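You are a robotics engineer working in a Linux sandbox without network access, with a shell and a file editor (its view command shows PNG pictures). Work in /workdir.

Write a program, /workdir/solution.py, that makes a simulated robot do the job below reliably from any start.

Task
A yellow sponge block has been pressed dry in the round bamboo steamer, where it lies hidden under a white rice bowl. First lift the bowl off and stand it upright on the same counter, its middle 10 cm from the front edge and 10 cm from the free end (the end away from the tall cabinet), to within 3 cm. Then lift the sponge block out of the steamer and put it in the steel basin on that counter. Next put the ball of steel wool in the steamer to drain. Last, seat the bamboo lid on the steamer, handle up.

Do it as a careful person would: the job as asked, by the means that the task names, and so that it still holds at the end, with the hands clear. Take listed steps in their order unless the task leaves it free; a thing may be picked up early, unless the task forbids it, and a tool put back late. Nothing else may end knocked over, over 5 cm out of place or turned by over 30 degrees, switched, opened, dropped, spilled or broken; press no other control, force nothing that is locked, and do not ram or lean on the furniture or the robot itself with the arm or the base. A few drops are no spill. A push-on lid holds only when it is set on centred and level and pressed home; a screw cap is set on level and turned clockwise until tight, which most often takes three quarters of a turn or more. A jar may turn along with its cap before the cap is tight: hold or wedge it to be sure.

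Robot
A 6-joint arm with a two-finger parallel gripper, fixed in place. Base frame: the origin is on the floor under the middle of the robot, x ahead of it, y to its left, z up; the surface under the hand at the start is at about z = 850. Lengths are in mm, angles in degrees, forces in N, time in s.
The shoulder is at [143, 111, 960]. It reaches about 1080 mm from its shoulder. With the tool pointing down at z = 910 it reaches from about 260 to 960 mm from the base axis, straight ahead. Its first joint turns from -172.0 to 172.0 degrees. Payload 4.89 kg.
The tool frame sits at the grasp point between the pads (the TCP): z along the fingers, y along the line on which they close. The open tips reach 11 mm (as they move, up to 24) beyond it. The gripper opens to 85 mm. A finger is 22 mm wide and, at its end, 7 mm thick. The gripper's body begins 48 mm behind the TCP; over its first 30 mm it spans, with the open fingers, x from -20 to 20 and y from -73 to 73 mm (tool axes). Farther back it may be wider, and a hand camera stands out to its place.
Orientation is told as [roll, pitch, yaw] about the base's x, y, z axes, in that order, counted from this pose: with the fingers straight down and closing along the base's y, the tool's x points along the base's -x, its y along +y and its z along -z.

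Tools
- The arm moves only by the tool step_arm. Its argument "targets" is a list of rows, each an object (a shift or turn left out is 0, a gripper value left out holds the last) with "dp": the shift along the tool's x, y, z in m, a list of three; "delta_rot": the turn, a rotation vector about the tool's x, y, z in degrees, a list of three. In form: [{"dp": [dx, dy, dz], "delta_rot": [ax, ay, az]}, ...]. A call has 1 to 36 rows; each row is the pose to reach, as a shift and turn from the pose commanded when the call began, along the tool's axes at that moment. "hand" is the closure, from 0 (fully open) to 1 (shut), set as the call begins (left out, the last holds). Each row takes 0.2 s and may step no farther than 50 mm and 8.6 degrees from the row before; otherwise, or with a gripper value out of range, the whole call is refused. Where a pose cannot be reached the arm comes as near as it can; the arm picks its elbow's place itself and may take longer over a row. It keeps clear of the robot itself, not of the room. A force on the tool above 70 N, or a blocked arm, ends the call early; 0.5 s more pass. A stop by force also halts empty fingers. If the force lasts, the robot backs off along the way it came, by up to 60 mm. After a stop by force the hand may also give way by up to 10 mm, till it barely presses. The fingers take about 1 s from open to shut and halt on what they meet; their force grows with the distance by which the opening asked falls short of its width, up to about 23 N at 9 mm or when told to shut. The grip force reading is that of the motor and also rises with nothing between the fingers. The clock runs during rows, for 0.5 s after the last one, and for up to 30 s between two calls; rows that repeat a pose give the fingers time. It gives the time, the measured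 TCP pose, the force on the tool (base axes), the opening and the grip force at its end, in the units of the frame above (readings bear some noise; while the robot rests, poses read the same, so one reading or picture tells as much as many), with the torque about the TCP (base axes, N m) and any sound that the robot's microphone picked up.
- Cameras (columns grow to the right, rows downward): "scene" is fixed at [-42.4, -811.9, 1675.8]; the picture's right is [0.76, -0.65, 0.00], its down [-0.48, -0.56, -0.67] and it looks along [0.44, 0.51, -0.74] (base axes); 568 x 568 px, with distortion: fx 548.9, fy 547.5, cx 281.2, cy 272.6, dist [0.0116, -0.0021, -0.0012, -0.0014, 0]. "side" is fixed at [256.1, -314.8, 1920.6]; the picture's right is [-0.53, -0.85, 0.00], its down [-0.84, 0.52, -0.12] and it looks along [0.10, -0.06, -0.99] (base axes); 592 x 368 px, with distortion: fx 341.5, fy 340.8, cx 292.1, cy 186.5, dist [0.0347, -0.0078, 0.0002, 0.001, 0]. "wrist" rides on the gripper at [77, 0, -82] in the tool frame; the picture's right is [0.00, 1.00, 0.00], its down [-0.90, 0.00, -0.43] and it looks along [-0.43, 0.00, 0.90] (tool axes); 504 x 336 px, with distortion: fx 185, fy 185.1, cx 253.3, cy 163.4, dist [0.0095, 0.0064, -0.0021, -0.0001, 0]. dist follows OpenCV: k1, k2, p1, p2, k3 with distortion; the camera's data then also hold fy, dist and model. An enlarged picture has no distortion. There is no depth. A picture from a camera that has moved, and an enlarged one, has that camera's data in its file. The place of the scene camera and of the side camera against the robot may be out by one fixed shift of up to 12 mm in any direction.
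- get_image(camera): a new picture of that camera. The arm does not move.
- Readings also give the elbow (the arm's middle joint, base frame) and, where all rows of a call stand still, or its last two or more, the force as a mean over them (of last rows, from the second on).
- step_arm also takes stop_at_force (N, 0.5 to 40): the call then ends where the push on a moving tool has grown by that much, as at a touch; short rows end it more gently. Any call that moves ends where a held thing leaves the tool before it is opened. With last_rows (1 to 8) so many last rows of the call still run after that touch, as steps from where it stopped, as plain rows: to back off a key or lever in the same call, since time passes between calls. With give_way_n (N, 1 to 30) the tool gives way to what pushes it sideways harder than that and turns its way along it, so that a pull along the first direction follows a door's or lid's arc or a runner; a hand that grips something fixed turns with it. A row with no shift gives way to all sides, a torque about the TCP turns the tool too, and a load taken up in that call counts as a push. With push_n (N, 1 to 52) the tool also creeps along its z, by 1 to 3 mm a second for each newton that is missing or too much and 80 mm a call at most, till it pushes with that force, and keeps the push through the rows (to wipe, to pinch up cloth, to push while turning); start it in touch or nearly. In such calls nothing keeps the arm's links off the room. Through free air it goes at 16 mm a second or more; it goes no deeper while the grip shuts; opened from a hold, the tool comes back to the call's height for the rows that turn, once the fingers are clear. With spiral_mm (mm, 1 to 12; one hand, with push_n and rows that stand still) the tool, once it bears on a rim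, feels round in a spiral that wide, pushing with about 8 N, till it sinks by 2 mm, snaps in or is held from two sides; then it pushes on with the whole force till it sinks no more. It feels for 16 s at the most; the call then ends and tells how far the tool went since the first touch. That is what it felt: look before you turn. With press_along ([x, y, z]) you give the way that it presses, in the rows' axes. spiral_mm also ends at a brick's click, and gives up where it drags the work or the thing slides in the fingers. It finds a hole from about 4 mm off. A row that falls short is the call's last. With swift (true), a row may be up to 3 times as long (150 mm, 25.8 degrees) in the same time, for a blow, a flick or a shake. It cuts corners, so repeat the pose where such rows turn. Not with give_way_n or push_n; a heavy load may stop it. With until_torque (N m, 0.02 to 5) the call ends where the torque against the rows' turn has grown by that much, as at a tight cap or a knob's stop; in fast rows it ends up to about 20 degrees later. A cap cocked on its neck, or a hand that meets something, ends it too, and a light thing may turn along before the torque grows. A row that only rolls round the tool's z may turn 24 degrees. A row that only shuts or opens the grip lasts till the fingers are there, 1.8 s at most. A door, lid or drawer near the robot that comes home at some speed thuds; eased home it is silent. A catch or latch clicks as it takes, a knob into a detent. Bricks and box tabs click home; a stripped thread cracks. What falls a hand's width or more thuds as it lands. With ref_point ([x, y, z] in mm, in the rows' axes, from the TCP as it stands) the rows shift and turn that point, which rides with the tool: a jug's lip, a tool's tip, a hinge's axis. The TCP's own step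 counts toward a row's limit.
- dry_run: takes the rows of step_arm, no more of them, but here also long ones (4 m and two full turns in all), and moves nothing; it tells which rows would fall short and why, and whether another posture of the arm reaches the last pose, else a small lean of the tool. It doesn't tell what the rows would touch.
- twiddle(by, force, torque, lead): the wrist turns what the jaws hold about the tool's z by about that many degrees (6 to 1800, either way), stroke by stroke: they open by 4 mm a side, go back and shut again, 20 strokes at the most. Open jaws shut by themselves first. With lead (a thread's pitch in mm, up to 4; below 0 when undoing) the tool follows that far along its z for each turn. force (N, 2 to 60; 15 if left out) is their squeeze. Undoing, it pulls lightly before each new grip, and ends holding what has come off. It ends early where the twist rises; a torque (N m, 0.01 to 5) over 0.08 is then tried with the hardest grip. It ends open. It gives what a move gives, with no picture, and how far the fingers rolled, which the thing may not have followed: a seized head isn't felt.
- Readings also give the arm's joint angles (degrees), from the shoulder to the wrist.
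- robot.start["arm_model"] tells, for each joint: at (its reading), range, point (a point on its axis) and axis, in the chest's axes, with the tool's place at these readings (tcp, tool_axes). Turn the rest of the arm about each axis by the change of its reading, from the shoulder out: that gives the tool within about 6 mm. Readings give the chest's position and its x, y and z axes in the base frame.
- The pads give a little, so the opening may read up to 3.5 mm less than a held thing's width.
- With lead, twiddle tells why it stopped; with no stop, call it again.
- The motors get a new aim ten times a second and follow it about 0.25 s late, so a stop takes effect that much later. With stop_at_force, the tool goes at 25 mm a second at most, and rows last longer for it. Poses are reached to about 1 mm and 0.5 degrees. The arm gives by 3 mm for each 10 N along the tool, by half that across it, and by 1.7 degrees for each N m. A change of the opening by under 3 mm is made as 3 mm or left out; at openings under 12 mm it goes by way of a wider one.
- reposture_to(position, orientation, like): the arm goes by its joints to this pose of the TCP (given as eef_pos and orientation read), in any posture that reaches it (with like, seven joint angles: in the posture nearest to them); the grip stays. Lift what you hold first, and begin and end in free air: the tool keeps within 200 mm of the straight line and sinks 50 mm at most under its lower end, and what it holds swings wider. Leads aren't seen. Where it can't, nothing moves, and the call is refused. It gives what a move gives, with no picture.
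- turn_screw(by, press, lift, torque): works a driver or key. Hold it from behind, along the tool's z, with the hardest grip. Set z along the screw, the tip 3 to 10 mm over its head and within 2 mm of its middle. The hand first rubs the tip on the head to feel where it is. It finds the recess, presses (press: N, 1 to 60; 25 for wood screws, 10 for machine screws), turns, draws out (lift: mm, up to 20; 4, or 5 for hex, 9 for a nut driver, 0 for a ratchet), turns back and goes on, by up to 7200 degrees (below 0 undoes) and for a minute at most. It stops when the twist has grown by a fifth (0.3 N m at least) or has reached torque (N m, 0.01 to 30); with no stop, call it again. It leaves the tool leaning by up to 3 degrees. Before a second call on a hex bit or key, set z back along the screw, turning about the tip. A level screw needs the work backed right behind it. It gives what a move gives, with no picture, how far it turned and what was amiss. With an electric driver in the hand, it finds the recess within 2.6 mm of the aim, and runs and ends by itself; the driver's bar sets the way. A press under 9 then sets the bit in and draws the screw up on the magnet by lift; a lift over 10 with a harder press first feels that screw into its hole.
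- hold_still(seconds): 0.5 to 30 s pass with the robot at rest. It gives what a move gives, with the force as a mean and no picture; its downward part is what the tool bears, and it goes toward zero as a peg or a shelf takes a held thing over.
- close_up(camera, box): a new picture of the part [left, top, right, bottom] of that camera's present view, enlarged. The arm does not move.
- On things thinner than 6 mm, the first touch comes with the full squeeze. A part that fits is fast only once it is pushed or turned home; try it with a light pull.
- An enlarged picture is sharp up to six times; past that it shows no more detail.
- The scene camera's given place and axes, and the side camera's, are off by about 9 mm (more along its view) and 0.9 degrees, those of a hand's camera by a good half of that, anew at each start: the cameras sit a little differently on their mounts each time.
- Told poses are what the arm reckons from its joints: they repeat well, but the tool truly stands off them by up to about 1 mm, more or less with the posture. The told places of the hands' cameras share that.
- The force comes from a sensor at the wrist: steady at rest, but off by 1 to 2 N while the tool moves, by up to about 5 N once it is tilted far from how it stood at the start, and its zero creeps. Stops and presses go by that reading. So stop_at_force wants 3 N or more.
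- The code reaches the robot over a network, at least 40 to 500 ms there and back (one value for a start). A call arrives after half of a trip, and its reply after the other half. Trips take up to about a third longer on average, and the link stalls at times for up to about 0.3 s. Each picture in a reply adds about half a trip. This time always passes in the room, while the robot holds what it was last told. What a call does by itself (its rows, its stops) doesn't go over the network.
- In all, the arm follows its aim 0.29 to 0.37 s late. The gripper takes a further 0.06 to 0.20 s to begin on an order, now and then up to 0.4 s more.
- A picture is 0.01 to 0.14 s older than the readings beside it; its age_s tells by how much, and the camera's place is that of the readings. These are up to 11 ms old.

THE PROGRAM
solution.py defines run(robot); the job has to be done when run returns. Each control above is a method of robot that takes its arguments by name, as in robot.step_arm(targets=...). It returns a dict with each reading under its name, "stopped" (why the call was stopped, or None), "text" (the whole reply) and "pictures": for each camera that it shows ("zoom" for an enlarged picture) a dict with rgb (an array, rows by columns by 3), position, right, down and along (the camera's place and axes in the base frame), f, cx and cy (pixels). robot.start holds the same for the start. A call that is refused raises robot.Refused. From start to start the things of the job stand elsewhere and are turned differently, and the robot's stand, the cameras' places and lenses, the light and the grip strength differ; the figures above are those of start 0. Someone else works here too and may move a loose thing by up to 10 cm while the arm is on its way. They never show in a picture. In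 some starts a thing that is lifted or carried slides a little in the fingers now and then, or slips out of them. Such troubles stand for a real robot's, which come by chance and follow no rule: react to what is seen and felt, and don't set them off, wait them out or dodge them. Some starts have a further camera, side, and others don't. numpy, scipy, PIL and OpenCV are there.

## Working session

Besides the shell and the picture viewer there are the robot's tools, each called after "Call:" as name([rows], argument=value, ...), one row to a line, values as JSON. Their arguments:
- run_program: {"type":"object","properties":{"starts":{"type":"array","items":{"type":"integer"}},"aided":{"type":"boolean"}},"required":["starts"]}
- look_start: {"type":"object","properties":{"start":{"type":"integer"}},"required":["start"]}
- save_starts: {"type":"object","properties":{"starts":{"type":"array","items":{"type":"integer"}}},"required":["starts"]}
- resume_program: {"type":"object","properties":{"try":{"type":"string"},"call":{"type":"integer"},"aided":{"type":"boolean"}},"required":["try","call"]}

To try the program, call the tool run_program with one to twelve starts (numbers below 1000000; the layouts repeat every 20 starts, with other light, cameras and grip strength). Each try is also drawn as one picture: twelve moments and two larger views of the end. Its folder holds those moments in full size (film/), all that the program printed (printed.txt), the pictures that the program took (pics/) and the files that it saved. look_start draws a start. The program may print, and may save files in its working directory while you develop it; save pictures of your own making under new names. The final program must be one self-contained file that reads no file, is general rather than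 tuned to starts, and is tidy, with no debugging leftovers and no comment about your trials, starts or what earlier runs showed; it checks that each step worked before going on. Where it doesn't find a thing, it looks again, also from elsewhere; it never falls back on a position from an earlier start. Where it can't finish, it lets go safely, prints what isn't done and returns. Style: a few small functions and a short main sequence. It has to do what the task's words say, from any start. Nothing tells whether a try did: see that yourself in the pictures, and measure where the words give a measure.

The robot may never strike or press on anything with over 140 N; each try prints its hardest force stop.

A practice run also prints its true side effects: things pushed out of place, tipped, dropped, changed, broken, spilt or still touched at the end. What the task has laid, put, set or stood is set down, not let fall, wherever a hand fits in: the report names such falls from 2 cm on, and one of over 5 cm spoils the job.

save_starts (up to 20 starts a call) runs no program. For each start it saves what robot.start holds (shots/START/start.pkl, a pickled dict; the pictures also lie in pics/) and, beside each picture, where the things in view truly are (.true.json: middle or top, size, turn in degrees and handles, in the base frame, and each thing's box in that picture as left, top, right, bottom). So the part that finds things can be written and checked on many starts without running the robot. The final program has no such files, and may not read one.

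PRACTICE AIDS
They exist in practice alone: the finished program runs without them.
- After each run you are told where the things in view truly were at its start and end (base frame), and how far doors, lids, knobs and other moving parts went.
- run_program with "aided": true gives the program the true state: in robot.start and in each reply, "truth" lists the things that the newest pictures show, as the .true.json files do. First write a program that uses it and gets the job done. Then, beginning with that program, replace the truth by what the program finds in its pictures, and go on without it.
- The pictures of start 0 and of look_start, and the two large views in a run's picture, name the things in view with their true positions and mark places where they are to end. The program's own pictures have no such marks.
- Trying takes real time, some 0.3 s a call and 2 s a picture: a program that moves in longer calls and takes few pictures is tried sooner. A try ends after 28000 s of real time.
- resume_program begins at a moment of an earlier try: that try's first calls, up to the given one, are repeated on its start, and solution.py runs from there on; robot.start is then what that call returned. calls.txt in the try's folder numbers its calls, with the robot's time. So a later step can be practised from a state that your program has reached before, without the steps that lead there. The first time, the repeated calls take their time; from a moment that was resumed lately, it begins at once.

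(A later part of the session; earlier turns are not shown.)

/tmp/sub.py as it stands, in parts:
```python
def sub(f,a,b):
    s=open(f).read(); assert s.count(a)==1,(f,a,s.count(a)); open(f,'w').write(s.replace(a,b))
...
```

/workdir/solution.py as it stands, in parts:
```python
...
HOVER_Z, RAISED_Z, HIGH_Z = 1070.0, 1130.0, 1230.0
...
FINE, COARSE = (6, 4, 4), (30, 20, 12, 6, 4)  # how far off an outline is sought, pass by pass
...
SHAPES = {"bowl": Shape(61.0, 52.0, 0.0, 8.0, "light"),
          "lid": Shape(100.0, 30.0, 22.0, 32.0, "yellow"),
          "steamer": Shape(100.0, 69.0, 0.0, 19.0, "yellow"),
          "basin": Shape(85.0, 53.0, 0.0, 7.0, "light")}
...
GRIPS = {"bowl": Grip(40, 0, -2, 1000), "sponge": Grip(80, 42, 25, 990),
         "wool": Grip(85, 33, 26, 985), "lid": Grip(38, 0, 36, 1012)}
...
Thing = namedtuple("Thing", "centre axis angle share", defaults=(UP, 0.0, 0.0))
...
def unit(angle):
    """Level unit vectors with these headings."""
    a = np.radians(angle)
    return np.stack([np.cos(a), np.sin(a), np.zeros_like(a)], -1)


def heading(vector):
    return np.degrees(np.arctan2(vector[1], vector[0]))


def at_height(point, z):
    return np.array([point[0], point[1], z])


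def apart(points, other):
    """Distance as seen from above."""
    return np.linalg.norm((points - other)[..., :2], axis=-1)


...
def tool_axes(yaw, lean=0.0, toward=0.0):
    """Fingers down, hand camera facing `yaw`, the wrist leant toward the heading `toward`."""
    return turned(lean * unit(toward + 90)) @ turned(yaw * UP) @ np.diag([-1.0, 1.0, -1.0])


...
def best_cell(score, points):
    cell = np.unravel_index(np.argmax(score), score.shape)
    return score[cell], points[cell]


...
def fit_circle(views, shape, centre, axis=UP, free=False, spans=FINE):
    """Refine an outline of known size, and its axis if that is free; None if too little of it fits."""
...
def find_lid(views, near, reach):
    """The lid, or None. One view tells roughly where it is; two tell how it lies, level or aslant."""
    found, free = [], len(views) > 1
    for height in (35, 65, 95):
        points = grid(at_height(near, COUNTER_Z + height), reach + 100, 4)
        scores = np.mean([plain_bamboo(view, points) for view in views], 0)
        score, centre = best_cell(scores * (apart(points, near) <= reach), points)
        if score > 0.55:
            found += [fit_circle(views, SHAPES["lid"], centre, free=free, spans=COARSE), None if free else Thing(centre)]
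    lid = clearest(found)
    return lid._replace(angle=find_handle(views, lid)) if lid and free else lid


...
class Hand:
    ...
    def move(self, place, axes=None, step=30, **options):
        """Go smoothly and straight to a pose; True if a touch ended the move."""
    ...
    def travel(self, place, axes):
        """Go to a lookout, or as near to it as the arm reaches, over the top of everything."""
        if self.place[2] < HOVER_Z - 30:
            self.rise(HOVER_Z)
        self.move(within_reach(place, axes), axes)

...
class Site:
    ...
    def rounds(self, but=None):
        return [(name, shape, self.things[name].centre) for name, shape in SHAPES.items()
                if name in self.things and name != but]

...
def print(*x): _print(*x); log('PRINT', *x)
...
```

```bash
cd /workdir && cat src/c_hand.py src/d_find.py src/e_task.py; cat build.sh; cat lg.sh; ls runs | tail -15
```

```text
# ---------------------------------------------------------------- the hand and the workplace

class Hand:
    """The gripper with its camera and its newest readings."""

    def __init__(self, robot):
        self.robot, self.mount = robot, np.zeros(6)
        self.taken_at = None  # the pose in which the present load was gripped
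        self.note(robot.start)

    def note(self, reading):
        self.place, self.width, self.squeeze = np.array(reading["eef_pos"]), reading["width"], reading["finger_force"]
        self.axes = Rotation.from_euler("xyz", reading["orientation"], degrees=True).as_matrix() @ tool_axes(0)

    def holds(self):
        return self.width > 2 and self.squeeze > 1.5

    def move(self, place, axes=None, step=30, **options):
        """Go smoothly and straight to a pose; True if a touch ended the move."""
        shift = (place - self.place) @ self.axes
        turn = turn_between(self.axes, self.axes if axes is None else axes)
        count = int(np.clip(max(np.linalg.norm(shift) / step, np.linalg.norm(turn) / 5.4) + 1, 2, 35))
        times = np.minimum(np.arange(1, count + 2) / count, 1)
        rows = [{"dp": (share * shift / 1000).tolist(), "delta_rot": (share * turn).tolist()}
                for share in times ** 2 * (3 - 2 * times)]
        reading = self.robot.step_arm(targets=rows, **options)
        self.note(reading)
        if "as was asked" in (reading["stopped"] or ""):
            return True
        if reading["stopped"] or np.linalg.norm(place - self.place) > 15:
            raise Trouble(reading["stopped"] or "the arm fell short")
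        if self.taken_at and not self.holds():
            raise Trouble("the fingers are empty")
        return False

    def rise(self, z):
        """Go up to a height: straight at first, then drawing in if the arm's reach asks for it."""
        place = within_reach(at_height(self.place, z), self.axes)
        if apart(place, self.place) > 1:
            self.move(at_height(self.place, min(z, self.place[2] + 55, max(self.place[2], 980))), step=15)
        self.move(place, step=15)

    def travel(self, place, axes):
        """Go to a lookout, or as near to it as the arm reaches, over the top of everything."""
        if self.place[2] < HOVER_Z - 30:
            self.rise(HOVER_Z)
        self.move(within_reach(place, axes), axes)

    def feel(self, place):
        """Move slowly toward a place; True if a touch ended the move."""
        return self.move(place, step=3, stop_at_force=4)

    def grip(self, width):
        self.note(self.robot.step_arm(targets=4 * [{"dp": [0, 0, 0]}], hand=1 - width / 85))

    def look(self):
        view = View(self.robot.get_image(camera="wrist")["pictures"]["wrist"], self.mount)
        for side, section in product((-1, 1), range(3)):
            view.hide(self.place + finger_corners(self.width, side, 4)[section:section + 2] @ self.axes.T)
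        return view


class Site:
    """The counter, and where the things on it were last seen."""

    def __init__(self, corner, front, end):
        self.corner, self.front, self.end, self.facing = corner, front, end, front + 180
        self.things = {}
        self.homes = {}  # the pose in which each thing was first gripped

    def point(self, from_front, from_end):
        return self.corner - from_front * unit(self.front) - from_end * unit(self.end)

    def room_behind(self, points):
        """Distance to the wall at the back of the counter."""
        return COUNTER_DEPTH - (self.corner - points) @ unit(self.front)

    def covers(self, points):
        behind, from_end = self.room_behind(points), (self.corner - points) @ unit(self.end)
        return (behind > 15) & (behind < COUNTER_DEPTH - 15) & (from_end > 10) & (from_end < COUNTER_WIDTH + 40)

    def rounds(self, but=None):
        return [(name, shape, self.things[name].centre) for name, shape in SHAPES.items()
                if name in self.things and name != but]

    def ground(self, point):
        """The place under a point on which a small thing would lie."""
        floors = [shape.floor for _, shape, centre in self.rounds() if apart(point, centre) < shape.radius - 10]
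        return at_height(point, COUNTER_Z + max(floors, default=0))

    def clearance(self, name, place, axes):
        """The least room that the wall, the other things and the arm's reach leave a hand in this pose."""
        widths = np.linspace(GRIPS[name].closed, GRIPS[name].opening, 4)
        points = place + np.vstack([hand_outline(width) for width in widths]) @ axes.T
        wrist = place - (HAND_LENGTH + STAND_OFF) * axes[:, 2]
        gaps = [self.room_behind(points), [ARM_REACH + 25 - np.linalg.norm(wrist - ARM_ROOT)]]
        for other, shape, centre in self.rounds(but=name):
            beside = apart(points, centre) - shape.radius
            if apart(place, centre) < shape.radius and other != "lid":
                beside = abs(beside + 4.5) - 4.5
            gaps.append(np.maximum(beside, points[:, 2] - centre[2] - (12 if other == "lid" else 2)))
        return np.concatenate(gaps).min()


# ---------------------------------------------------------------- finding

def room_views(hand):
    """Views of the workplace, from one place after another."""
    bearing = heading(hand.place)
    for swing in (0, -35, 35, 0):
        yield View(hand.robot.get_image(camera="scene")["pictures"]["scene"])
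        hand.travel(at_height(400 * unit(bearing + swing), HIGH_Z), tool_axes(bearing + swing))
        yield hand.look()


def calibrate(hand, near):
    """Look at the steamer from several sides to learn how the hand camera sits; the rim's centre or None."""
    bearing, sightings, hand.mount = heading(near), [], np.zeros(6)
    for swing, ahead, z in ((0, -30, HIGH_Z), (75, 25, HOVER_Z), (0, 25, HOVER_Z), (-75, 25, HOVER_Z)):
        hand.travel(at_height(near + ahead * unit(bearing + swing), z), tool_axes(bearing + swing))
        view = hand.look()
        rim = find_round([view], "steamer", near, 140, feet=(-12, -4, 4, 12))
        if not rim:
            return None
        near = rim.centre
        sightings.append((view, near))
    mount = fit_mount(sightings)
    if mount is None:
        return None
    hand.mount = mount
    return near


def survey(hand):
    """Find the steamer, and from there the counter that it stands on."""
    for view in room_views(hand):
        rough = find_bamboo_ring(view)
        steamer = None if rough is None else calibrate(hand, rough)
        if steamer is None:
            continue
        for aside in (0, -100, 100):
            bearing = heading(steamer)
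            hand.travel(at_height(steamer - 30 * unit(bearing) + aside * unit(bearing + 90), HIGH_Z), tool_axes(bearing))
            corner = find_corner(hand.look(), steamer)
            if corner:
                site = Site(*corner)
                site.things["steamer"] = Thing(steamer)
                return site
    raise Trouble("the steamer and the counter's corner were not found")


def sight(views, site, name, near, reach):
    """Look in views for a thing within reach of a place on the counter, and remember where it is."""
    if name == "lid":
        thing = find_lid(views, near, reach)
    elif name in SHAPES:
        on_sponge = [SHAPES["steamer"].floor + SPONGE_HEIGHT] if name == "bowl" else []
        thing = find_round(views, name, near, reach, [0, *on_sponge])
    else:
        find = find_sponge if name == "sponge" else partial(find_wool, allowed=site.covers)
        thing = find(views[-1], site.ground(near), reach)
        if thing and abs(site.ground(thing.centre)[2] - thing.centre[2]) > 3:
            thing = find(views[-1], site.ground(thing.centre), 40)
    if not thing or not site.covers(thing.centre):
        return None
    site.things[name] = thing
    return thing


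def hover(hand, site, point, z, swing=0):
    """Look down from over a point, or from as near to it as the wall allows."""
    spot = at_height(point, z) + max(140 - site.room_behind(point), 0) * unit(site.front)
    hand.travel(spot, tool_axes(site.facing + swing))
    return hand.look()


def search(hand, site, name, first=0):
    """Look over the whole counter for a thing, from one place after another."""
    for lookout in np.roll(LOOKOUTS, -first, 0):
        views = [hover(hand, site, site.point(*lookout), HIGH_Z)]
        middle = site.point(COUNTER_DEPTH / 2, COUNTER_WIDTH / 2)
        for other in SHAPES:
            if other != name and other not in site.things:
                sight(views, site, other, middle, 380)
        if sight(views, site, name, middle, 380):
            return
    raise Trouble(f"the {name} was not found")


def locate(hand, site, name):
    """Hover over a thing and see where it is now."""
    for attempt in range(ATTEMPTS):
        if name not in site.things:
            search(hand, site, name, attempt)
        last = site.things.pop(name).centre
        looks = [(RAISED_Z, -55), (RAISED_Z, 65)] if name in ("bowl", "lid") else [(HOVER_Z, 0)]
        views = [hover(hand, site, last, *look) for look in looks]
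        for other, shape, centre in site.rounds():
            if name != "lid" and apart(centre, hand.place) < shape.radius + 110:  # the lid may cover others
                sight(views[-1:], site, other, centre, 110)
        thing = sight(views, site, name, last, 130)
        if thing and apart(thing.centre, last) < 40:
            return thing
    raise Trouble(f"the {name} was not seen clearly")


def confirm(hand, site, name):
    """See a thing again from close by; None if it is no longer where it was."""
    thing, views = site.things[name], [hand.look()]
    if name in SHAPES:
        again = fit_circle(views, SHAPES[name], thing.centre, thing.axis)
    else:
        again = sight(views, site, name, thing.centre, 120)
    return again if again and apart(again.centre, thing.centre) < 7 else None


# ---------------------------------------------------------------- handling

def grasp_pose(site, name):
    """Of the poses in which the fingers hold a thing well, the plainest that has room."""
    thing, turns = site.things[name], np.arange(-90, 91, 15)
    place, slant, plain = thing.centre + GRIPS[name].height * thing.axis, tipped(thing.axis), tool_axes(site.facing)
    if name == "bowl":
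        poses = [(place + (SHAPES[name].radius - 3.5) * slant @ unit(site.end + turn),
                  slant @ tool_axes(site.facing + turn, BOWL_LEAN, site.end + turn)) for turn in turns]
    else:
        if name != "wool":
            middle = (site.end - site.front) / 3
            turns = [(thing.angle - site.facing - middle + 90) % 180 - 90 + middle]
        poses = [(place, follow @ tool_axes(site.facing + turn, lean, site.front + turn))
                 for turn, lean, follow in product(turns, (0, 12, 24), (slant, tipped(thing.axis, most=18)))]
        plain = slant @ plain
    return max(poses, key=lambda pose: min(site.clearance(name, *pose), 10)
               - np.linalg.norm(turn_between(plain, pose[1])) / 30)


def close_in(hand, site, name):
    """Bring the open fingers just short of a thing that lies still; the place at which to grip it."""
    for _ in range(ATTEMPTS):
        thing = locate(hand, site, name)
        place, axes = grasp_pose(site, name)
        hand.move(within_reach(hand.place, axes), axes, hand=1 - GRIPS[name].opening / 85)
        hand.move(place - STAND_OFF * axes[:, 2], axes)
        again = confirm(hand, site, name)
        if again:
            return at_height(place + again.centre - thing.centre, place[2])
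    raise Trouble(f"the {name} does not lie still")


def pick(hand, site, name):
    place = close_in(hand, site, name)
    hand.feel(place)
    if np.linalg.norm(hand.place - place) > 8:
        raise Trouble("the fingers met something on the way down")
    if name == "lid" and not confirm(hand, site, name):  # only the lid shows well from this close
        raise Trouble("it is no longer between the fingers")
    hand.grip(GRIPS[name].closed)
    if not hand.holds() or hand.width > GRIPS[name].closed + 12:
        raise Trouble("the fingers have not closed on it as they should")
    hand.taken_at = hand.place, hand.axes
    site.homes.setdefault(name, hand.taken_at)
    hand.rise(max(GRIPS[name].carry_z, place[2] + 50))


def release(hand, site, name):
    """Open the fingers and draw them back along their length."""
    if hand.taken_at:
        site.things[name], hand.taken_at = Thing(site.ground(hand.place)), None
    hand.grip(GRIPS[name].opening)
    hand.move(within_reach(hand.place - STAND_OFF * hand.axes[:, 2], hand.axes), step=15)


def put_back(hand, site, name):
    """Set down, where it was first taken, whatever the fingers still hold."""
    try:
        hand.note(hand.robot.hold_still(seconds=0.5))
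        if hand.taken_at and hand.holds():
            place, axes = site.homes[name]
            hand.rise(GRIPS[name].carry_z)
            hand.move(within_reach(at_height(place, hand.place[2]), axes), axes)
            hand.move(place + 50 * UP, axes)
            hand.feel(place - 5 * UP)
    except (Trouble, hand.robot.Refused):
        pass
    release(hand, site, name)


def lower(hand, place):
    """Feel down to where the load should touch; raise if it meets something much higher."""
    hand.feel(place - 8 * UP)
    if hand.place[2] > place[2] + 25:
        raise Trouble("something is in the way")


def in_tool_frame(thing, place, axes):
    return Thing((thing.centre - place) @ axes, thing.axis @ axes)


def in_hand(hand, name, known):
    """See how a round thing sits in the fingers, given how it sat before; both in the tool frame."""
    view, centre, axis = hand.look(), hand.place + hand.axes @ known.centre, hand.axes @ known.axis
    for spans in (FINE, COARSE[2:]):
        thing = fit_circle([view], SHAPES[name], centre, axis, free=True, spans=spans)
        held = thing and in_tool_frame(thing, hand.place, hand.axes)
        if held and abs(held.centre[1] - known.centre[1]) < 4:  # nothing slides across the pads
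            return held
    return known


def level_pose(held, axes, centre):
    """The pose, as near to these axes as may be, that holds a round thing level at a centre."""
    axis = axes @ held.axis
    if tilt(axis) > 1.5:
        axes = tipped(axis).T @ axes
    return centre - axes @ held.centre, axes


def carry(hand, name, held, axes, centre):
    """Carry a round thing level to over a centre; (how it sits now, the pose that sets it there)."""
    for _ in range(2):
        place, axes = level_pose(held, axes, centre)
        hand.move(at_height(place, GRIPS[name].carry_z), axes, step=20)
        held = in_hand(hand, name, held)
    return held, *level_pose(held, axes, centre)


# ---------------------------------------------------------------- the steps

def stand_bowl(hand, site):
    """Stand the bowl on its spot, or a little beside it where that keeps it clear of its neighbours."""
    goal = at_height(site.point(100, 100), COUNTER_Z + SHAPES["bowl"].height)
    pick(hand, site, "bowl")
    spots = grid(goal, 12, 2)
    gaps = [apart(spots, centre) - shape.radius - SHAPES["bowl"].radius for _, shape, centre in site.rounds(but="bowl")]
    _, spot = best_cell(np.minimum(np.min(gaps, 0), 15) - apart(spots, goal) / 3, spots)
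    held = in_tool_frame(site.things["bowl"], *hand.taken_at)
    _, place, axes = carry(hand, "bowl", held, tool_axes(site.facing, BOWL_LEAN, site.end), spot)
    hand.move(at_height(place, hand.place[2]), axes)
    lower(hand, place - 5 * UP)
    release(hand, site, "bowl")
    site.things["bowl"] = Thing(spot)
    bowl = locate(hand, site, "bowl")
    return apart(bowl.centre, goal) < 23 and abs(bowl.centre[2] - goal[2]) < 8 and tilt(bowl.axis) < 6


def lay_in(hand, site, name, vessel):
    """Lay a soft thing in the middle of a vessel."""
    pick(hand, site, name)
    centre = site.things[vessel].centre
    for beyond in (30, 60, 0):  # the load hides a part of the rim
        hand.move(at_height(centre + beyond * unit(site.facing), GRIPS[name].carry_z), tool_axes(site.facing), step=20)
        seen = sight([hand.look()], site, vessel, centre, 130)
        if seen:
            break
    else:
        del site.things[vessel]
        raise Trouble(f"the {vessel} is not where it was")
    hand.move(at_height(seen.centre, GRIPS[name].carry_z), step=20)
    lower(hand, site.ground(seen.centre) + (GRIPS[name].height + 9) * UP)
    release(hand, site, name)
    return apart(locate(hand, site, name).centre, locate(hand, site, vessel).centre) < SHAPES[vessel].radius - 45


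def seat_lid(hand, site):
    """Lower the lid onto the steamer, and let go only once it has sunk into the rim."""
    if "lid" not in site.things or apart(site.things["lid"].centre, site.things["steamer"].centre) > 120:
        locate(hand, site, "steamer")  # unless the lid hides it
    seat = at_height(site.things["steamer"].centre, SEATED_LID_Z)
    pick(hand, site, "lid")
    held, axes = in_tool_frame(site.things["lid"], *hand.taken_at), hand.axes
    for nudge in [np.zeros(3), *(3 * unit(np.arange(0, 360, 60)))]:
        held, place, axes = carry(hand, "lid", held, axes, seat + nudge)
        hand.move(place + 14 * UP, axes, step=6, stop_at_force=4)
        hand.move(place + 10 * UP, axes, stop_at_force=4)
        hand.feel(place - 5 * UP)
        if hand.place[2] < place[2] + 2.5:
            break
        hand.rise(GRIPS["lid"].carry_z)
    else:
        raise Trouble("it does not sink into the rim")
    release(hand, site, "lid")
    lid = locate(hand, site, "lid")
    return apart(lid.centre, seat) < 7 and abs(lid.centre[2] - seat[2]) < 3.5


def carry_out(hand, site, name, step, vessel):
    """Repeat a step until the pictures show it done."""
    for _ in range(ATTEMPTS):
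        try:
            if vessel not in site.things:
                search(hand, site, vessel)
            if step(hand, site):
                return
            print(f"The {name} is not in its place yet.")
        except (Trouble, hand.robot.Refused) as trouble:
            print(f"Trouble with the {name}: {trouble}.")
            put_back(hand, site, name)
    raise Trouble(f"the {name} could not be put in its place")


STEPS = [("bowl", stand_bowl, "basin"),
         ("sponge", partial(lay_in, name="sponge", vessel="basin"), "basin"),
         ("wool", partial(lay_in, name="wool", vessel="steamer"), "steamer"),
         ("lid", seat_lid, "steamer")]


def run(robot):
    hand, steps = Hand(robot), list(STEPS)
    try:
        site = survey(hand)
        site.things["sponge"] = site.things["bowl"] = site.things["steamer"]
        while steps:
            carry_out(hand, site, *steps[0])
            steps.pop(0)
    except (Trouble, robot.Refused) as trouble:
        print(f"Stopped: {trouble}. Not done: {', '.join(step[0] for step in steps)}.")
    else:
        print("All four steps are done.")
#!/bin/bash
cd /workdir; cat src/*.py > solution.py; [ "$1" = dev ] && cat devtail.py >> solution.py; python -m pyflakes solution.py 2>/dev/null; python -c "import ast;ast.parse(open('solution.py').read())"; wc -l solution.py
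#!/bin/bash
# lg.sh run 'sed-range' [n]
sed 's/np.float64//;s/array//;s/stop_at_force/saf/;s/ tilt None yaw None//' runs/$1/log.txt | cut -c1-${W:-170} | sed -n "$2" | head -${3:-40}
016_start52
016_start57
016_start58
017_start60
017_start61
017_start62
017_start63
017_start64
017_start65
017_start66
017_start67
017_start68
017_start69
017_start70
017_start71
```

```bash
cd /workdir && cat devtail.py; ls runs/017_start67; wc -l runs/017_start6*/log.txt runs/017_start7*/log.txt; W=150 ./lg.sh 017_start67 '1,200p' 200
```

```text
# ---- development harness
import pickle, traceback
np.set_printoptions(precision=1, suppress=True, linewidth=200)
LOG = open('log.txt', 'w'); PICS = []; TRUE = {}
NAMES = dict(bowl='white rice bowl', lid='steamer lid', steamer='bamboo steamer', basin='steel basin', wool='steel scourer', sponge='sponge')
def log(*x): LOG.write(' '.join(map(str, x)) + '\n'); LOG.flush()
_print = print
def print(*x): _print(*x); log('PRINT', *x)
class Spy:
    def __init__(s, r): s.r = r; s.start = r.start; s.Refused = r.Refused; s.n = 0; s.last = r.start
    def __getattr__(s, k):
        def f(**kw):
            r = getattr(s.r, k)(**kw); s.n += 1
            for t in r.get('truth') or []: TRUE[t['name']] = t
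            if k == 'get_image':
                p = dict(list(r['pictures'].values())[0], truth=r.get('truth'), reading={q: s.last[q] for q in ('eef_pos', 'orientation', 'width')}, call=s.n, where=[f.name for f in traceback.extract_stack() if f.name in STACK])
                PICS.append(p); log(s.n, 'PIC', len(PICS) - 1, kw['camera'], '/'.join(p['where']))
            else:
                s.last = r
                log(s.n, f"t{r['clock']:.0f}", k[:4], len(kw.get('targets', [])), {a: round(b, 2) for a, b in kw.items() if a != 'targets'} or '', r['eef_pos'], r['orientation'], 'F', r['contact_force'], r['ft_torque'], 'w', r['width'], r['finger_force'], 'j7', r['joint angles'][-1], (r['stopped'] or '')[:50], r.get('heard') or '')
            return r
        return f
STACK = ('calibrate', 'survey', 'search', 'locate', 'close_in', 'pick', 'in_hand', 'stand_bowl', 'lay_in', 'seat_lid')
def err(name, th):
    t = TRUE.get(NAMES[name])
    if th is None or t is None: return ''
    return f"err {th.centre[:2] - t['centre'][:2]} true {t['centre']} tilt {t.get('tilt')} yaw {t.get('yaw')}"
_sight = sight
def sight(view, site, name, near, reach):
    th = _sight(view, site, name, near, reach)
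    log('    sight', name, reach, th and f"{th.centre} t{tilt(th.axis):.1f} a{th.angle:.0f} s{th.share:.2f}", err(name, th)); return th
_in_hand = in_hand
def in_hand(hand, name, known):
    h = _in_hand(hand, name, known); th = Thing(hand.place + hand.axes @ h.centre, hand.axes @ h.axis)
    log('    in_hand', name, 'FAILED' if h is known else '', h.centre, 'tilt', round(tilt(th.axis), 1), err(name, th)); return h
_grasp_pose = grasp_pose
def grasp_pose(site, name):
    p = _grasp_pose(site, name); log('    grasp', name, p[0], 'lean', round(tilt(-p[1][:, 2])), 'yaw', round(heading(-p[1][:, 0])), 'clear', round(site.clearance(name, *p))); return p
_run = run
def run(robot):
    H = {}
    _init = Hand.__init__
    def init(s, r): _init(s, r); H['h'] = s
    Hand.__init__ = init
    try: _run(Spy(robot))
    finally: pickle.dump(dict(pics=PICS, mount=H['h'].mount), open('out.pkl', 'wb'))
calls.txt
film
film.png
log.txt
out.pkl
pics
printed.txt
solution.py
   135 runs/017_start60/log.txt
   135 runs/017_start61/log.txt
   134 runs/017_start62/log.txt
   188 runs/017_start63/log.txt
   136 runs/017_start64/log.txt
   135 runs/017_start65/log.txt
   135 runs/017_start66/log.txt
   141 runs/017_start67/log.txt
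   135 runs/017_start68/log.txt
   136 runs/017_start69/log.txt
   134 runs/017_start70/log.txt
   137 runs/017_start71/log.txt
  1681 total
1 PIC 0 scene survey
2 t3 step 12  [407.9, -360.1, 1230.2] [0.1, 0.2, -41.7] F [-0.6, -0.4, -0.4] [0.03, -0.09, 0.0] w 85.1 0.0 j7 -19.8  
3 PIC 1 wrist survey/calibrate
4 t7 step 15  [445.9, -352.4, 1069.6] [-0.3, 0.2, 33.8] F [-0.3, 0.3, 0.1] [-0.06, -0.04, 0.01] w 85.1 0.1 j7 -90.9  
5 PIC 2 wrist survey/calibrate
6 t11 step 15  [440.4, -382.4, 1070.2] [0.0, 0.0, -41.5] F [0.0, 0.4, 0.0] [-0.05, 0.01, 0.01] w 85.1 0.1 j7 -18.0  
7 PIC 3 wrist survey/calibrate
8 t15 step 15  [414.5, -388.7, 1070.1] [0.1, 0.0, -116.5] F [-0.2, 0.1, 0.2] [-0.01, -0.04, 0.0] w 85.1 0.0 j7 54.1  
9 PIC 4 wrist survey/calibrate
10 t19 step 15  [402.6, -351.7, 1230.0] [0.2, 0.1, -41.2] F [-0.1, 0.2, -0.1] [-0.03, -0.02, 0.0] w 85.1 0.0 j7 -20.4  
11 PIC 5 wrist survey
12 t22 step 9  [434.7, -586.0, 1229.8] [0.1, 0.1, -44.8] F [0.1, 0.4, 0.0] [-0.05, 0.02, 0.01] w 85.1 0.1 j7 -23.7  
13 PIC 6 wrist search
    sight lid 380 [ 652.3 -594.3  877.1] t0.0 a0 s0.69 err [2.3 0.7] true [650.0, -595.0, 876.0] tilt 0 yaw 135.0
    sight basin 380 [ 404.4 -684.   903. ] t0.0 a0 s0.00 err [-2.6  3. ] true [407.0, -687.0, 877.0] tilt 0 yaw 42.0
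14 t25 step 12  [426.6, -370.8, 1129.5] [0.0, -0.1, -100.4] F [0.1, 0.1, 0.1] [-0.01, 0.01, 0.02] w 85.1 0.0 j7 40.2  
15 PIC 7 wrist stand_bowl/pick/close_in/locate
16 t31 step 24  [426.0, -371.1, 1129.4] [0.0, 0.1, 20.0] F [0.5, 0.0, -0.1] [0.0, 0.06, 0.0] w 85.1 0.1 j7 -80.2  
17 PIC 8 wrist stand_bowl/pick/close_in/locate
    sight steamer 110 [ 423.1 -368.5  919.1] t0.0 a0 s0.97 err [-0.9 -0.5] true [424.0, -368.0, 886.0] tilt 0 yaw 135.0
    sight bowl 130 [ 422.4 -368.2  950.4] t1.3 a0 s1.00 err [-1.6 -0.2] true [424.0, -368.0, 924.0] tilt 0 yaw 135.0
    grasp bowl [ 381.6 -408.8  948.4] lean 21 yaw -45 clear 10
18 t35 step 14 {'hand': 0.53} [425.8, -371.1, 1130.1] [20.8, -1.4, -45.3] F [-0.5, 0.9, -1.0] [-0.1, -0.09, -0.04] w 40.5 0.1 j7 -26.0  
19 t37 step 6  [362.5, -424.6, 1013.7] [21.1, -1.3, -45.3] F [-0.4, 1.0, -1.1] [-0.07, -0.07, -0.01] w 40.5 0.1 j7 -35.0  
20 PIC 9 wrist stand_bowl/pick/close_in
21 t42 step 25 {'saf': 4} [381.9, -409.3, 948.9] [21.1, -1.2, -45.3] F [-0.9, 0.9, -0.6] [-0.11, -0.14, -0.04] w 40.5 0.0 j7 -32.4  
22 t45 step 4 {'hand': 1.0} [382.0, -409.3, 948.8] [21.0, -1.3, -45.3] F [-0.5, 1.1, -0.7] [-0.17, -0.09, -0.06] w 5.3 38.7 j7 -32.4  
23 t46 step 5  [381.2, -409.3, 999.2] [20.9, -1.2, -45.2] F [-0.4, 0.6, -2.7] [-0.1, -0.04, -0.04] w 5.3 38.5 j7 -32.4  
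24 t50 step 14  [182.0, -556.9, 998.6] [21.2, -0.1, -45.2] F [-0.1, 1.2, -2.0] [-0.2, 0.03, -0.02] w 5.3 39.4 j7 -53.7  
25 PIC 10 wrist stand_bowl/in_hand/in_hand
    in_hand bowl  [ 1.1 53.6 19.3] tilt 0.7 err [-1.4 -1. ] true [223.0, -515.0, 975.0] tilt 1 yaw 136.0
26 t52 step 3  [182.0, -555.9, 1000.2] [21.2, -0.1, -45.2] F [-0.4, 0.5, -2.4] [-0.08, -0.03, -0.01] w 5.3 38.8 j7 -53.7  
27 PIC 11 wrist stand_bowl/in_hand/in_hand
    in_hand bowl  [ 0.7 53.8 19.6] tilt 0.8 err [-0.9 -0.1] true [223.0, -515.0, 976.0] tilt 1 yaw 136.0
28 t53 step 3  [182.0, -555.9, 1000.2] [21.2, -0.1, -45.2] F [-0.3, 0.9, -2.6] [-0.13, -0.02, -0.02] w 5.3 38.5 j7 -53.7  
29 t59 step 36 {'saf': 4} [180.9, -556.5, 901.3] [20.6, 0.1, -44.7] F [-0.2, 0.6, -1.7] [-0.15, 0.03, 0.0] w 5.3 39.0 j7 -53.9 stopped in row 30: the 
30 t62 step 4 {'hand': 0.53} [180.9, -556.6, 901.4] [20.6, 0.1, -44.7] F [-0.3, 0.4, 0.0] [-0.07, -0.03, 0.02] w 40.0 0.0 j7 -53.9  
31 t63 step 6  [163.1, -574.5, 966.6] [20.6, 0.1, -44.7] F [-0.5, 1.4, -1.8] [-0.12, -0.09, -0.05] w 40.0 0.0 j7 -55.3  
32 t66 step 8  [163.1, -574.7, 1070.5] [21.0, 0.3, -44.8] F [-0.4, 0.5, -1.2] [-0.04, -0.08, 0.0] w 40.0 0.2 j7 -55.3  
33 t69 step 12  [221.8, -515.6, 1129.1] [0.3, -0.1, -100.2] F [-0.1, -0.1, -0.7] [0.0, -0.03, 0.02] w 40.0 0.1 j7 13.1  
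34 PIC 12 wrist stand_bowl/locate
35 t74 step 24  [222.1, -515.2, 1130.4] [0.1, 0.3, 19.5] F [-0.2, -0.3, -0.2] [0.04, -0.03, 0.01] w 40.0 0.2 j7 -106.3  
36 PIC 13 wrist stand_bowl/locate
    sight bowl 130 [ 220.  -514.4  903.9] t0.9 a0 s1.00 err [-1.   0.6] true [221.0, -515.0, 877.0] tilt 0 yaw 136.0
37 t78 step 13  [425.5, -370.2, 1070.8] [0.0, 0.3, -45.1] F [-0.4, -0.2, -0.3] [0.01, -0.07, 0.02] w 40.0 0.2 j7 -15.2  
38 PIC 14 wrist lay_in/pick/close_in/locate
    sight steamer 110 [ 422.7 -368.9  919. ] t0.0 a0 s0.82 err [-1.3 -0.9] true [424.0, -368.0, 886.0] tilt 0 yaw 135.0
    sight sponge 130 [ 422. -369.  869.] t0.0 a135 s0.00 err [-2. -1.] true [424.0, -368.0, 882.0]
    grasp sponge [ 422. -369.  894.] lean 0 yaw -45 clear 17
39 t80 step 3 {'hand': 0.06} [425.4, -370.1, 1070.7] [-0.2, -0.2, -45.0] F [-0.5, 0.2, -0.5] [-0.05, -0.08, 0.0] w 80.1 0.1 j7 -15.2  
40 t81 step 5  [422.7, -368.8, 963.8] [0.4, -0.2, -45.0] F [-0.5, -0.2, 0.3] [0.01, -0.05, 0.02] w 80.1 0.1 j7 -15.6  
41 PIC 15 wrist lay_in/pick/close_in
    sight sponge 120 [ 421.  -367.5  869. ] t0.0 a135 s0.00 err [-3.   0.5] true [424.0, -368.0, 882.0]
42 t87 step 25 {'saf': 4} [420.1, -367.5, 894.1] [0.3, -0.2, -45.0] F [-0.3, -0.3, -0.1] [0.04, -0.04, 0.03] w 80.1 0.1 j7 -15.8  
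43 t89 step 4 {'hand': 0.51} [420.3, -367.7, 896.2] [0.4, -0.3, -45.0] F [0.1, 0.2, 4.3] [0.03, -0.02, 0.01] w 44.0 8.5 j7 -15.8  
44 t92 step 8  [420.2, -367.3, 987.4] [0.3, -0.2, -45.0] F [0.1, 0.0, -0.8] [-0.01, 0.02, 0.0] w 43.6 7.2 j7 -15.8  
45 t96 step 18  [427.3, -705.1, 990.2] [0.0, 0.2, -45.0] F [0.0, 0.6, -0.8] [-0.09, 0.0, 0.03] w 43.6 6.5 j7 -27.1  
46 PIC 16 wrist lay_in
    sight basin 130 [ 404.4 -686.   903. ] t0.0 a0 s0.00 err [-2.6  1. ] true [407.0, -687.0, 877.0] tilt 0 yaw 42.0
47 t97 step 3  [404.6, -686.1, 989.9] [0.0, 0.1, -45.0] F [-0.2, -0.6, -0.6] [0.09, -0.05, 0.02] w 43.6 6.5 j7 -28.3  
48 t105 step 36 {'saf': 4} [404.6, -686.0, 886.7] [0.0, 0.2, -45.0] F [-0.5, 0.3, 1.6] [0.0, -0.08, 0.02] w 43.6 7.5 j7 -28.3 stopped in row 35: the f
49 t107 step 4 {'hand': 0.06} [404.6, -685.9, 886.2] [0.0, 0.2, -45.0] F [0.2, -0.1, -0.4] [0.01, 0.01, 0.02] w 80.7 0.1 j7 -28.3  
50 t109 step 6  [404.4, -685.8, 956.0] [0.0, 0.2, -45.0] F [-0.3, -0.3, -0.5] [0.05, -0.04, 0.01] w 80.7 0.0 j7 -28.3  
51 t111 step 9  [404.5, -685.3, 1070.4] [0.0, 0.2, -45.0] F [-0.5, -0.1, -0.6] [0.01, -0.08, 0.0] w 80.7 0.1 j7 -28.3  
52 t112 step 3  [404.8, -686.3, 1070.0] [0.0, 0.2, -45.0] F [0.1, 0.1, -0.5] [-0.01, 0.01, 0.01] w 80.7 0.0 j7 -28.3  
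53 PIC 17 wrist lay_in/locate
    sight basin 110 [ 404.4 -684.   903. ] t0.0 a0 s0.00 err [-2.6  3. ] true [407.0, -687.0, 877.0] tilt 0 yaw 42.0
    sight sponge 130 [ 406.4 -688.8  857. ] t0.0 a135 s0.00 err [-0.6 -0.8] true [407.0, -688.0, 871.0]
54 t114 step 3  [403.8, -684.6, 1069.9] [-0.2, -0.3, -45.0] F [-0.2, -0.2, -0.5] [0.01, -0.04, 0.0] w 80.7 0.1 j7 -28.4  
55 PIC 18 wrist lay_in/locate
    sight basin 130 [ 404.4 -684.   903. ] t0.0 a0 s0.00 err [-2.6  3. ] true [407.0, -687.0, 877.0] tilt 0 yaw 42.0
56 t116 step 8  [434.5, -586.7, 1229.8] [-0.1, 0.0, -45.5] F [-0.1, 0.0, -0.6] [-0.01, -0.03, 0.01] w 80.7 0.0 j7 -23.0  
57 PIC 19 wrist lay_in/pick/close_in/locate/search
    sight wool 380 None 
58 t119 step 8  [271.1, -494.8, 1230.0] [0.1, 0.0, -45.0] F [0.1, -0.2, -0.4] [0.03, 0.0, 0.0] w 80.7 0.1 j7 -36.3  
59 PIC 20 wrist lay_in/pick/close_in/locate/search
    sight wool 380 None 
60 t122 step 8  [382.6, -665.9, 1229.5] [0.0, 0.0, -45.0] F [-0.6, 0.1, -0.3] [-0.02, -0.1, 0.01] w 80.7 0.0 j7 -29.6  
61 PIC 21 wrist lay_in/pick/close_in/locate/search
    sight wool 380 [ 482.  -851.6  850. ] t0.0 a0 s0.00 err [-0.  -0.6] true [482.0, -851.0, 865.0]
62 t124 step 8  [411.1, -749.6, 1070.0] [0.1, -0.1, -45.5] F [-0.4, 0.2, 0.0] [-0.04, -0.07, 0.03] w 80.7 0.1 j7 -28.7  
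63 PIC 22 wrist lay_in/pick/close_in/locate
    sight basin 110 [ 404.4 -686.   903. ] t0.0 a0 s0.00 err [-2.6  1. ] true [407.0, -687.0, 877.0] tilt 0 yaw 42.0
    sight wool 130 [ 480.6 -850.2  850. ] t0.0 a0 s0.00 err [-1.4  0.8] true [482.0, -851.0, 865.0]
    grasp wool [ 480.6 -850.2  876. ] lean 12 yaw -45 clear 11
64 t126 step 4 {'hand': 0.0} [410.8, -749.7, 1070.5] [-0.1, -11.9, -45.0] F [-0.2, -0.4, -0.4] [0.03, -0.04, 0.02] w 85.1 0.1 j7 -30.5  
65 t128 step 7  [471.0, -840.0, 944.5] [-0.1, -11.9, -45.0] F [-0.1, -0.4, 0.0] [0.04, -0.01, 0.02] w 85.1 0.0 j7 -28.2  
66 PIC 23 wrist lay_in/pick/close_in
    sight wool 120 [ 481.9 -850.9  850. ] t0.0 a0 s0.00 err [-0.1  0.1] true [482.0, -851.0, 865.0]
67 t134 step 25 {'saf': 4} [481.5, -850.6, 876.2] [-0.1, -11.9, -45.0] F [-0.4, -0.6, -0.3] [0.07, -0.07, 0.03] w 85.1 0.0 j7 -27.7  
68 t136 step 4 {'hand': 0.61} [481.5, -850.6, 876.6] [-0.1, -11.9, -44.9] F [-0.9, -0.1, 1.0] [-0.03, -0.11, 0.04] w 34.1 5.8 j7 -27.7  
69 t138 step 5  [481.4, -850.5, 930.2] [-0.1, -11.9, -45.0] F [-0.2, -0.8, -0.4] [0.1, -0.05, 0.04] w 34.1 5.2 j7 -27.7  
70 t140 step 6  [464.3, -814.1, 985.5] [-0.1, -11.9, -45.0] F [0.2, -0.7, -0.4] [0.09, 0.01, 0.03] w 34.1 5.0 j7 -28.1  
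71 t145 step 23  [444.2, -389.7, 985.9] [0.3, -0.3, -45.2] F [-0.2, -0.5, -0.1] [0.07, -0.05, 0.0] w 34.1 5.3 j7 -14.6  
72 PIC 24 wrist lay_in
    sight steamer 130 [ 422.9 -368.9  919.2] t0.0 a0 s0.59 err [-1.1 -0.9] true [424.0, -368.0, 886.0] tilt 0 yaw 135.0
73 t146 step 3  [423.2, -369.0, 984.8] [0.3, -0.3, -45.2] F [0.5, -0.7, -0.6] [0.09, 0.07, 0.01] w 34.1 5.2 j7 -15.5  
74 t153 step 31 {'saf': 4} [422.3, -368.8, 896.6] [0.3, -0.3, -45.2] F [-0.2, 0.3, 0.7] [-0.04, -0.03, 0.03] w 34.1 5.8 j7 -15.5  
75 t156 step 4 {'hand': 0.0} [422.4, -368.9, 895.8] [0.3, -0.3, -45.2] F [0.0, -0.1, 0.4] [0.02, 0.0, 0.02] w 85.1 0.0 j7 -15.5  
76 t157 step 6  [422.4, -368.7, 966.3] [0.3, -0.3, -45.2] F [0.1, -0.3, -0.8] [0.03, 0.0, -0.01] w 85.1 0.1 j7 -15.5  
77 t160 step 8  [422.6, -369.2, 1070.1] [0.3, -0.3, -45.2] F [-0.2, 0.0, -0.6] [-0.01, -0.05, 0.0] w 85.1 0.0 j7 -15.5  
78 t161 step 3  [422.3, -368.2, 1070.1] [-0.1, -0.1, -45.2] F [-0.1, -0.6, -0.3] [0.08, -0.02, 0.01] w 85.1 0.0 j7 -15.3  
79 PIC 25 wrist lay_in/locate
    sight steamer 110 [ 422.7 -368.7  919.1] t0.0 a0 s0.99 err [-1.3 -0.7] true [424.0, -368.0, 886.0] tilt 0 yaw 135.0
    sight wool 130 [ 416.5 -365.5  869. ] t0.0 a0 s0.00 err [-1.5  0.5] true [418.0, -366.0, 881.0]
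80 t162 step 3  [422.8, -369.2, 1069.0] [0.0, 0.4, -45.2] F [-0.1, -0.3, -0.5] [0.04, -0.02, 0.01] w 85.1 0.1 j7 -15.3  
81 PIC 26 wrist lay_in/locate
    sight steamer 130 [ 422.7 -368.4  918.8] t0.0 a0 s1.00 err [-1.3 -0.4] true [424.0, -368.0, 886.0] tilt 0 yaw 135.0
82 t164 step 3  [422.1, -368.3, 1070.9] [-0.1, -0.1, -45.2] F [-0.1, 0.0, 0.1] [-0.01, -0.02, 0.01] w 85.1 0.1 j7 -15.3  
83 PIC 27 wrist seat_lid/locate
    sight steamer 130 [ 422.6 -368.9  918.8] t0.0 a0 s0.99 err [-1.4 -0.9] true [424.0, -368.0, 886.0] tilt 0 yaw 135.0
84 t167 step 12  [625.6, -566.6, 1129.7] [-0.1, 0.0, -100.0] F [-0.2, -0.2, 0.1] [0.0, -0.04, 0.02] w 85.1 0.0 j7 45.4  
85 PIC 28 wrist seat_lid/pick/close_in/locate
86 t173 step 24  [625.4, -566.7, 1129.8] [0.0, 0.0, 19.7] F [0.0, -0.4, -0.2] [0.04, 0.0, 0.02] w 85.1 0.1 j7 -74.4  
87 PIC 29 wrist seat_lid/pick/close_in/locate
    sight lid 130 [ 649.3 -595.   879.4] t0.8 a136 s0.91 err [-0.7 -0. ] true [650.0, -595.0, 876.0] tilt 0 yaw 135.0
    grasp lid [ 649.3 -595.5  915.4] lean 1 yaw -44 clear 43
88 t176 step 13 {'hand': 0.55} [623.5, -565.1, 1129.7] [0.6, 0.5, -43.8] F [0.1, 0.3, -0.3] [-0.06, 0.01, 0.01] w 38.5 0.1 j7 -11.1  
89 t178 step 6  [649.0, -595.9, 985.9] [0.6, 0.6, -44.2] F [0.0, -0.4, 0.4] [0.04, 0.0, 0.0] w 38.5 0.0 j7 -10.5  
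90 PIC 30 wrist seat_lid/pick/close_in
91 t184 step 25 {'saf': 4} [648.9, -596.1, 915.4] [0.6, 0.6, -44.3] F [-0.6, -0.3, 0.2] [0.03, -0.09, 0.02] w 38.5 0.1 j7 -10.4  
92 PIC 31 wrist seat_lid/pick
93 t187 step 4 {'hand': 1.0} [648.9, -596.1, 915.5] [0.7, 0.6, -44.3] F [-0.1, -0.1, 0.3] [0.04, -0.04, 0.02] w 7.9 40.6 j7 -10.4  
94 t189 step 8  [649.1, -595.7, 1011.5] [0.6, 0.6, -44.3] F [-0.6, -0.3, -1.4] [0.02, -0.09, 0.0] w 7.9 41.0 j7 -10.4  
95 t193 step 18  [421.6, -370.5, 1012.2] [0.6, 0.6, -44.3] F [0.1, -0.1, -1.4] [0.02, 0.01, 0.01] w 7.9 40.6 j7 -16.6  
96 PIC 32 wrist seat_lid/in_hand/in_hand
    in_hand lid  [ 0.6 -1.3 35.7] tilt 0.7 err [-0.7 -0.5] true [421.0, -370.0, 972.0] tilt 0 yaw 135.0
97 t195 step 3  [423.9, -368.2, 1011.4] [0.6, 0.6, -44.3] F [-0.2, -0.8, -1.2] [0.09, -0.04, 0.01] w 7.9 41.0 j7 -16.3  
98 PIC 33 wrist seat_lid/in_hand/in_hand
    in_hand lid  [ 0.6 -1.3 35.5] tilt 0.8 err [-1.4 -0.2] true [424.0, -368.0, 972.0] tilt 0 yaw 135.0
99 t197 step 5 {'saf': 4} [423.8, -369.5, 992.5] [0.6, 0.6, -44.3] F [-0.1, -0.4, -0.6] [0.05, -0.02, 0.03] w 7.9 40.6 j7 -16.4  
100 t198 step 3 {'saf': 4} [423.9, -368.4, 989.0] [0.6, 0.6, -44.3] F [-0.1, -0.4, -1.1] [0.04, -0.02, 0.03] w 7.9 40.6 j7 -16.2  
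101 t200 step 7 {'saf': 4} [424.3, -369.0, 978.8] [0.6, 0.6, -44.3] F [0.2, 0.3, -0.7] [-0.14, -0.02, 0.02] w 7.9 41.1 j7 -16.3 stopped in row 6: the 
102 t202 step 4 {'hand': 0.55} [423.7, -369.4, 978.7] [0.6, 0.6, -44.3] F [-0.4, 0.6, -0.1] [-0.09, -0.06, 0.02] w 38.1 0.2 j7 -16.4  
103 t204 step 6  [423.8, -369.9, 1048.9] [0.6, 0.6, -44.3] F [-0.1, -0.3, -0.4] [0.04, -0.02, 0.0] w 38.1 0.1 j7 -16.4  
104 t207 step 12  [423.8, -369.4, 1130.1] [-0.2, -0.1, -99.9] F [0.2, 0.2, -0.8] [-0.04, 0.04, 0.0] w 38.1 0.1 j7 39.6  
105 PIC 34 wrist seat_lid/locate
106 t212 step 24  [424.8, -369.2, 1130.0] [0.1, -0.1, 19.7] F [0.0, 0.0, -0.2] [0.0, -0.01, 0.01] w 38.1 0.0 j7 -80.1  
107 PIC 35 wrist seat_lid/locate
    sight lid 130 [ 423.5 -368.8  942.5] t0.6 a136 s0.84 err [-0.5  0.2] true [424.0, -369.0, 939.0] tilt 0 yaw 135.0
PRINT All four steps are done.
```

```bash
cd /workdir && awk 'length > 118 {print FILENAME": "FNR": "length}' src/*.py; python -m pyflakes --version; python -m pycodestyle --version; cat /tmp/sub.py; grep -n "None" runs/017_start71/log.txt | grep -v "tilt None" | head
```

```text
src/b_vision.py: 181: 121
src/d_find.py: 39: 121
src/e_task.py: 118: 120
src/e_task.py: 135: 119
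def sub(f,a,b):
    s=open(f).read(); assert s.count(a)==1,(f,a,s.count(a)); open(f,'w').write(s.replace(a,b))
def between(f,a,b,new):
    s=open(f).read(); i=s.index(a); j=s.index(b,i); open(f,'w').write(s[:i]+new+s[j:])
A,B,C,D,E=['/workdir/src/'+n for n in ('a_head.py','b_vision.py','c_hand.py','d_find.py','e_task.py')]
74:    sight wool 380 None 
python3.13: No module named pyflakes
python3.13: No module named pycodestyle
```

```bash
cd /workdir && cp -r src old/src_v4 && python - <<'E'
exec(open('/tmp/sub.py').read())
sub(B,'''            found += [fit_circle(views, SHAPES["lid"], centre, free=free, spans=COARSE), None if free else Thing(centre)]
''','''            found.append(fit_circle(views, SHAPES["lid"], centre, free=free, spans=COARSE))
            found.append(None if free else Thing(centre))
''')
sub(D,'''        for aside in (0, -100, 100):
            bearing = heading(steamer)
            hand.travel(at_height(steamer - 30 * unit(bearing) + aside * unit(bearing + 90), HIGH_Z), tool_axes(bearing))
''','''        bearing = heading(steamer)
        for aside in (0, -100, 100):
            lookout = steamer - 30 * unit(bearing) + aside * unit(bearing + 90)
            hand.travel(at_height(lookout, HIGH_Z), tool_axes(bearing))
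''')
sub(E,'''    gaps = [apart(spots, centre) - shape.radius - SHAPES["bowl"].radius for _, shape, centre in site.rounds(but="bowl")]
    _, spot = best_cell(np.minimum(np.min(gaps, 0), 15) - apart(spots, goal) / 3, spots)
''','''    room = np.min([apart(spots, centre) - shape.radius for _, shape, centre in site.rounds(but="bowl")], 0)
    _, spot = best_cell(np.minimum(room, SHAPES["bowl"].radius + 15) - apart(spots, goal) / 3, spots)
''')
sub(E,'''        hand.move(at_height(centre + beyond * unit(site.facing), GRIPS[name].carry_z), tool_axes(site.facing), step=20)
''','''        lookout = at_height(centre + beyond * unit(site.facing), GRIPS[name].carry_z)
        hand.move(lookout, tool_axes(site.facing), step=20)
''')
E
./build.sh; awk 'length > 118 {print FILENAME": "FNR": "length}' solution.py; grep -n -B3 -A2 "^# -----" solution.py | head -60; tail -5 solution.py
python - <<'E'
import ast,re
s=open('/workdir/solution.py').read(); t=ast.parse(s)
names=set()
for n in ast.walk(t):
    if isinstance(n,(ast.FunctionDef,ast.ClassDef)): names.add(n.name)
for n in t.body:
    if isinstance(n,ast.Assign):
        for x in ast.walk(n.targets[0]):
            if isinstance(x,ast.Name): names.add(x.id)
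    if isinstance(n,(ast.Import,ast.ImportFrom)):
        for a in n.names: names.add(a.asname or a.name)
for n in sorted(names):
    if len(re.findall(r'\b'+n+r'\b',s))<2: print('unused',n)
E
```

```text
816 solution.py
45-    """A step did not go as planned."""
46-
47-
48:# ---------------------------------------------------------------- geometry
49-
50-def unit(angle):
--
120-    return np.vstack([np.linspace(f[:-1], f[1:], 8).reshape(-1, 3) for f in fingers] + [boxes] + wrist)
121-
122-
123:# ---------------------------------------------------------------- seeing
124-
125-class View:
--
394-    return fit.x[:6] if np.abs(fit.fun[:3 * len(sightings)]).max() < 2 else None
395-
396-
397:# ---------------------------------------------------------------- the hand and the workplace
398-
399-class Hand:
--
498-        return np.concatenate(gaps).min()
499-
500-
501:# ---------------------------------------------------------------- finding
502-
503-def room_views(hand):
--
611-    return again if again and apart(again.centre, thing.centre) < 7 else None
612-
613-
614:# ---------------------------------------------------------------- handling
615-
616-def grasp_pose(site, name):
--
721-    return held, *level_pose(held, axes, centre)
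722-
723-
724:# ---------------------------------------------------------------- the steps
725-
726-def stand_bowl(hand, site):
            steps.pop(0)
    except (Trouble, robot.Refused) as trouble:
        print(f"Stopped: {trouble}. Not done: {', '.join(step[0] for step in steps)}.")
    else:
        print("All four steps are done.")
unused run
```

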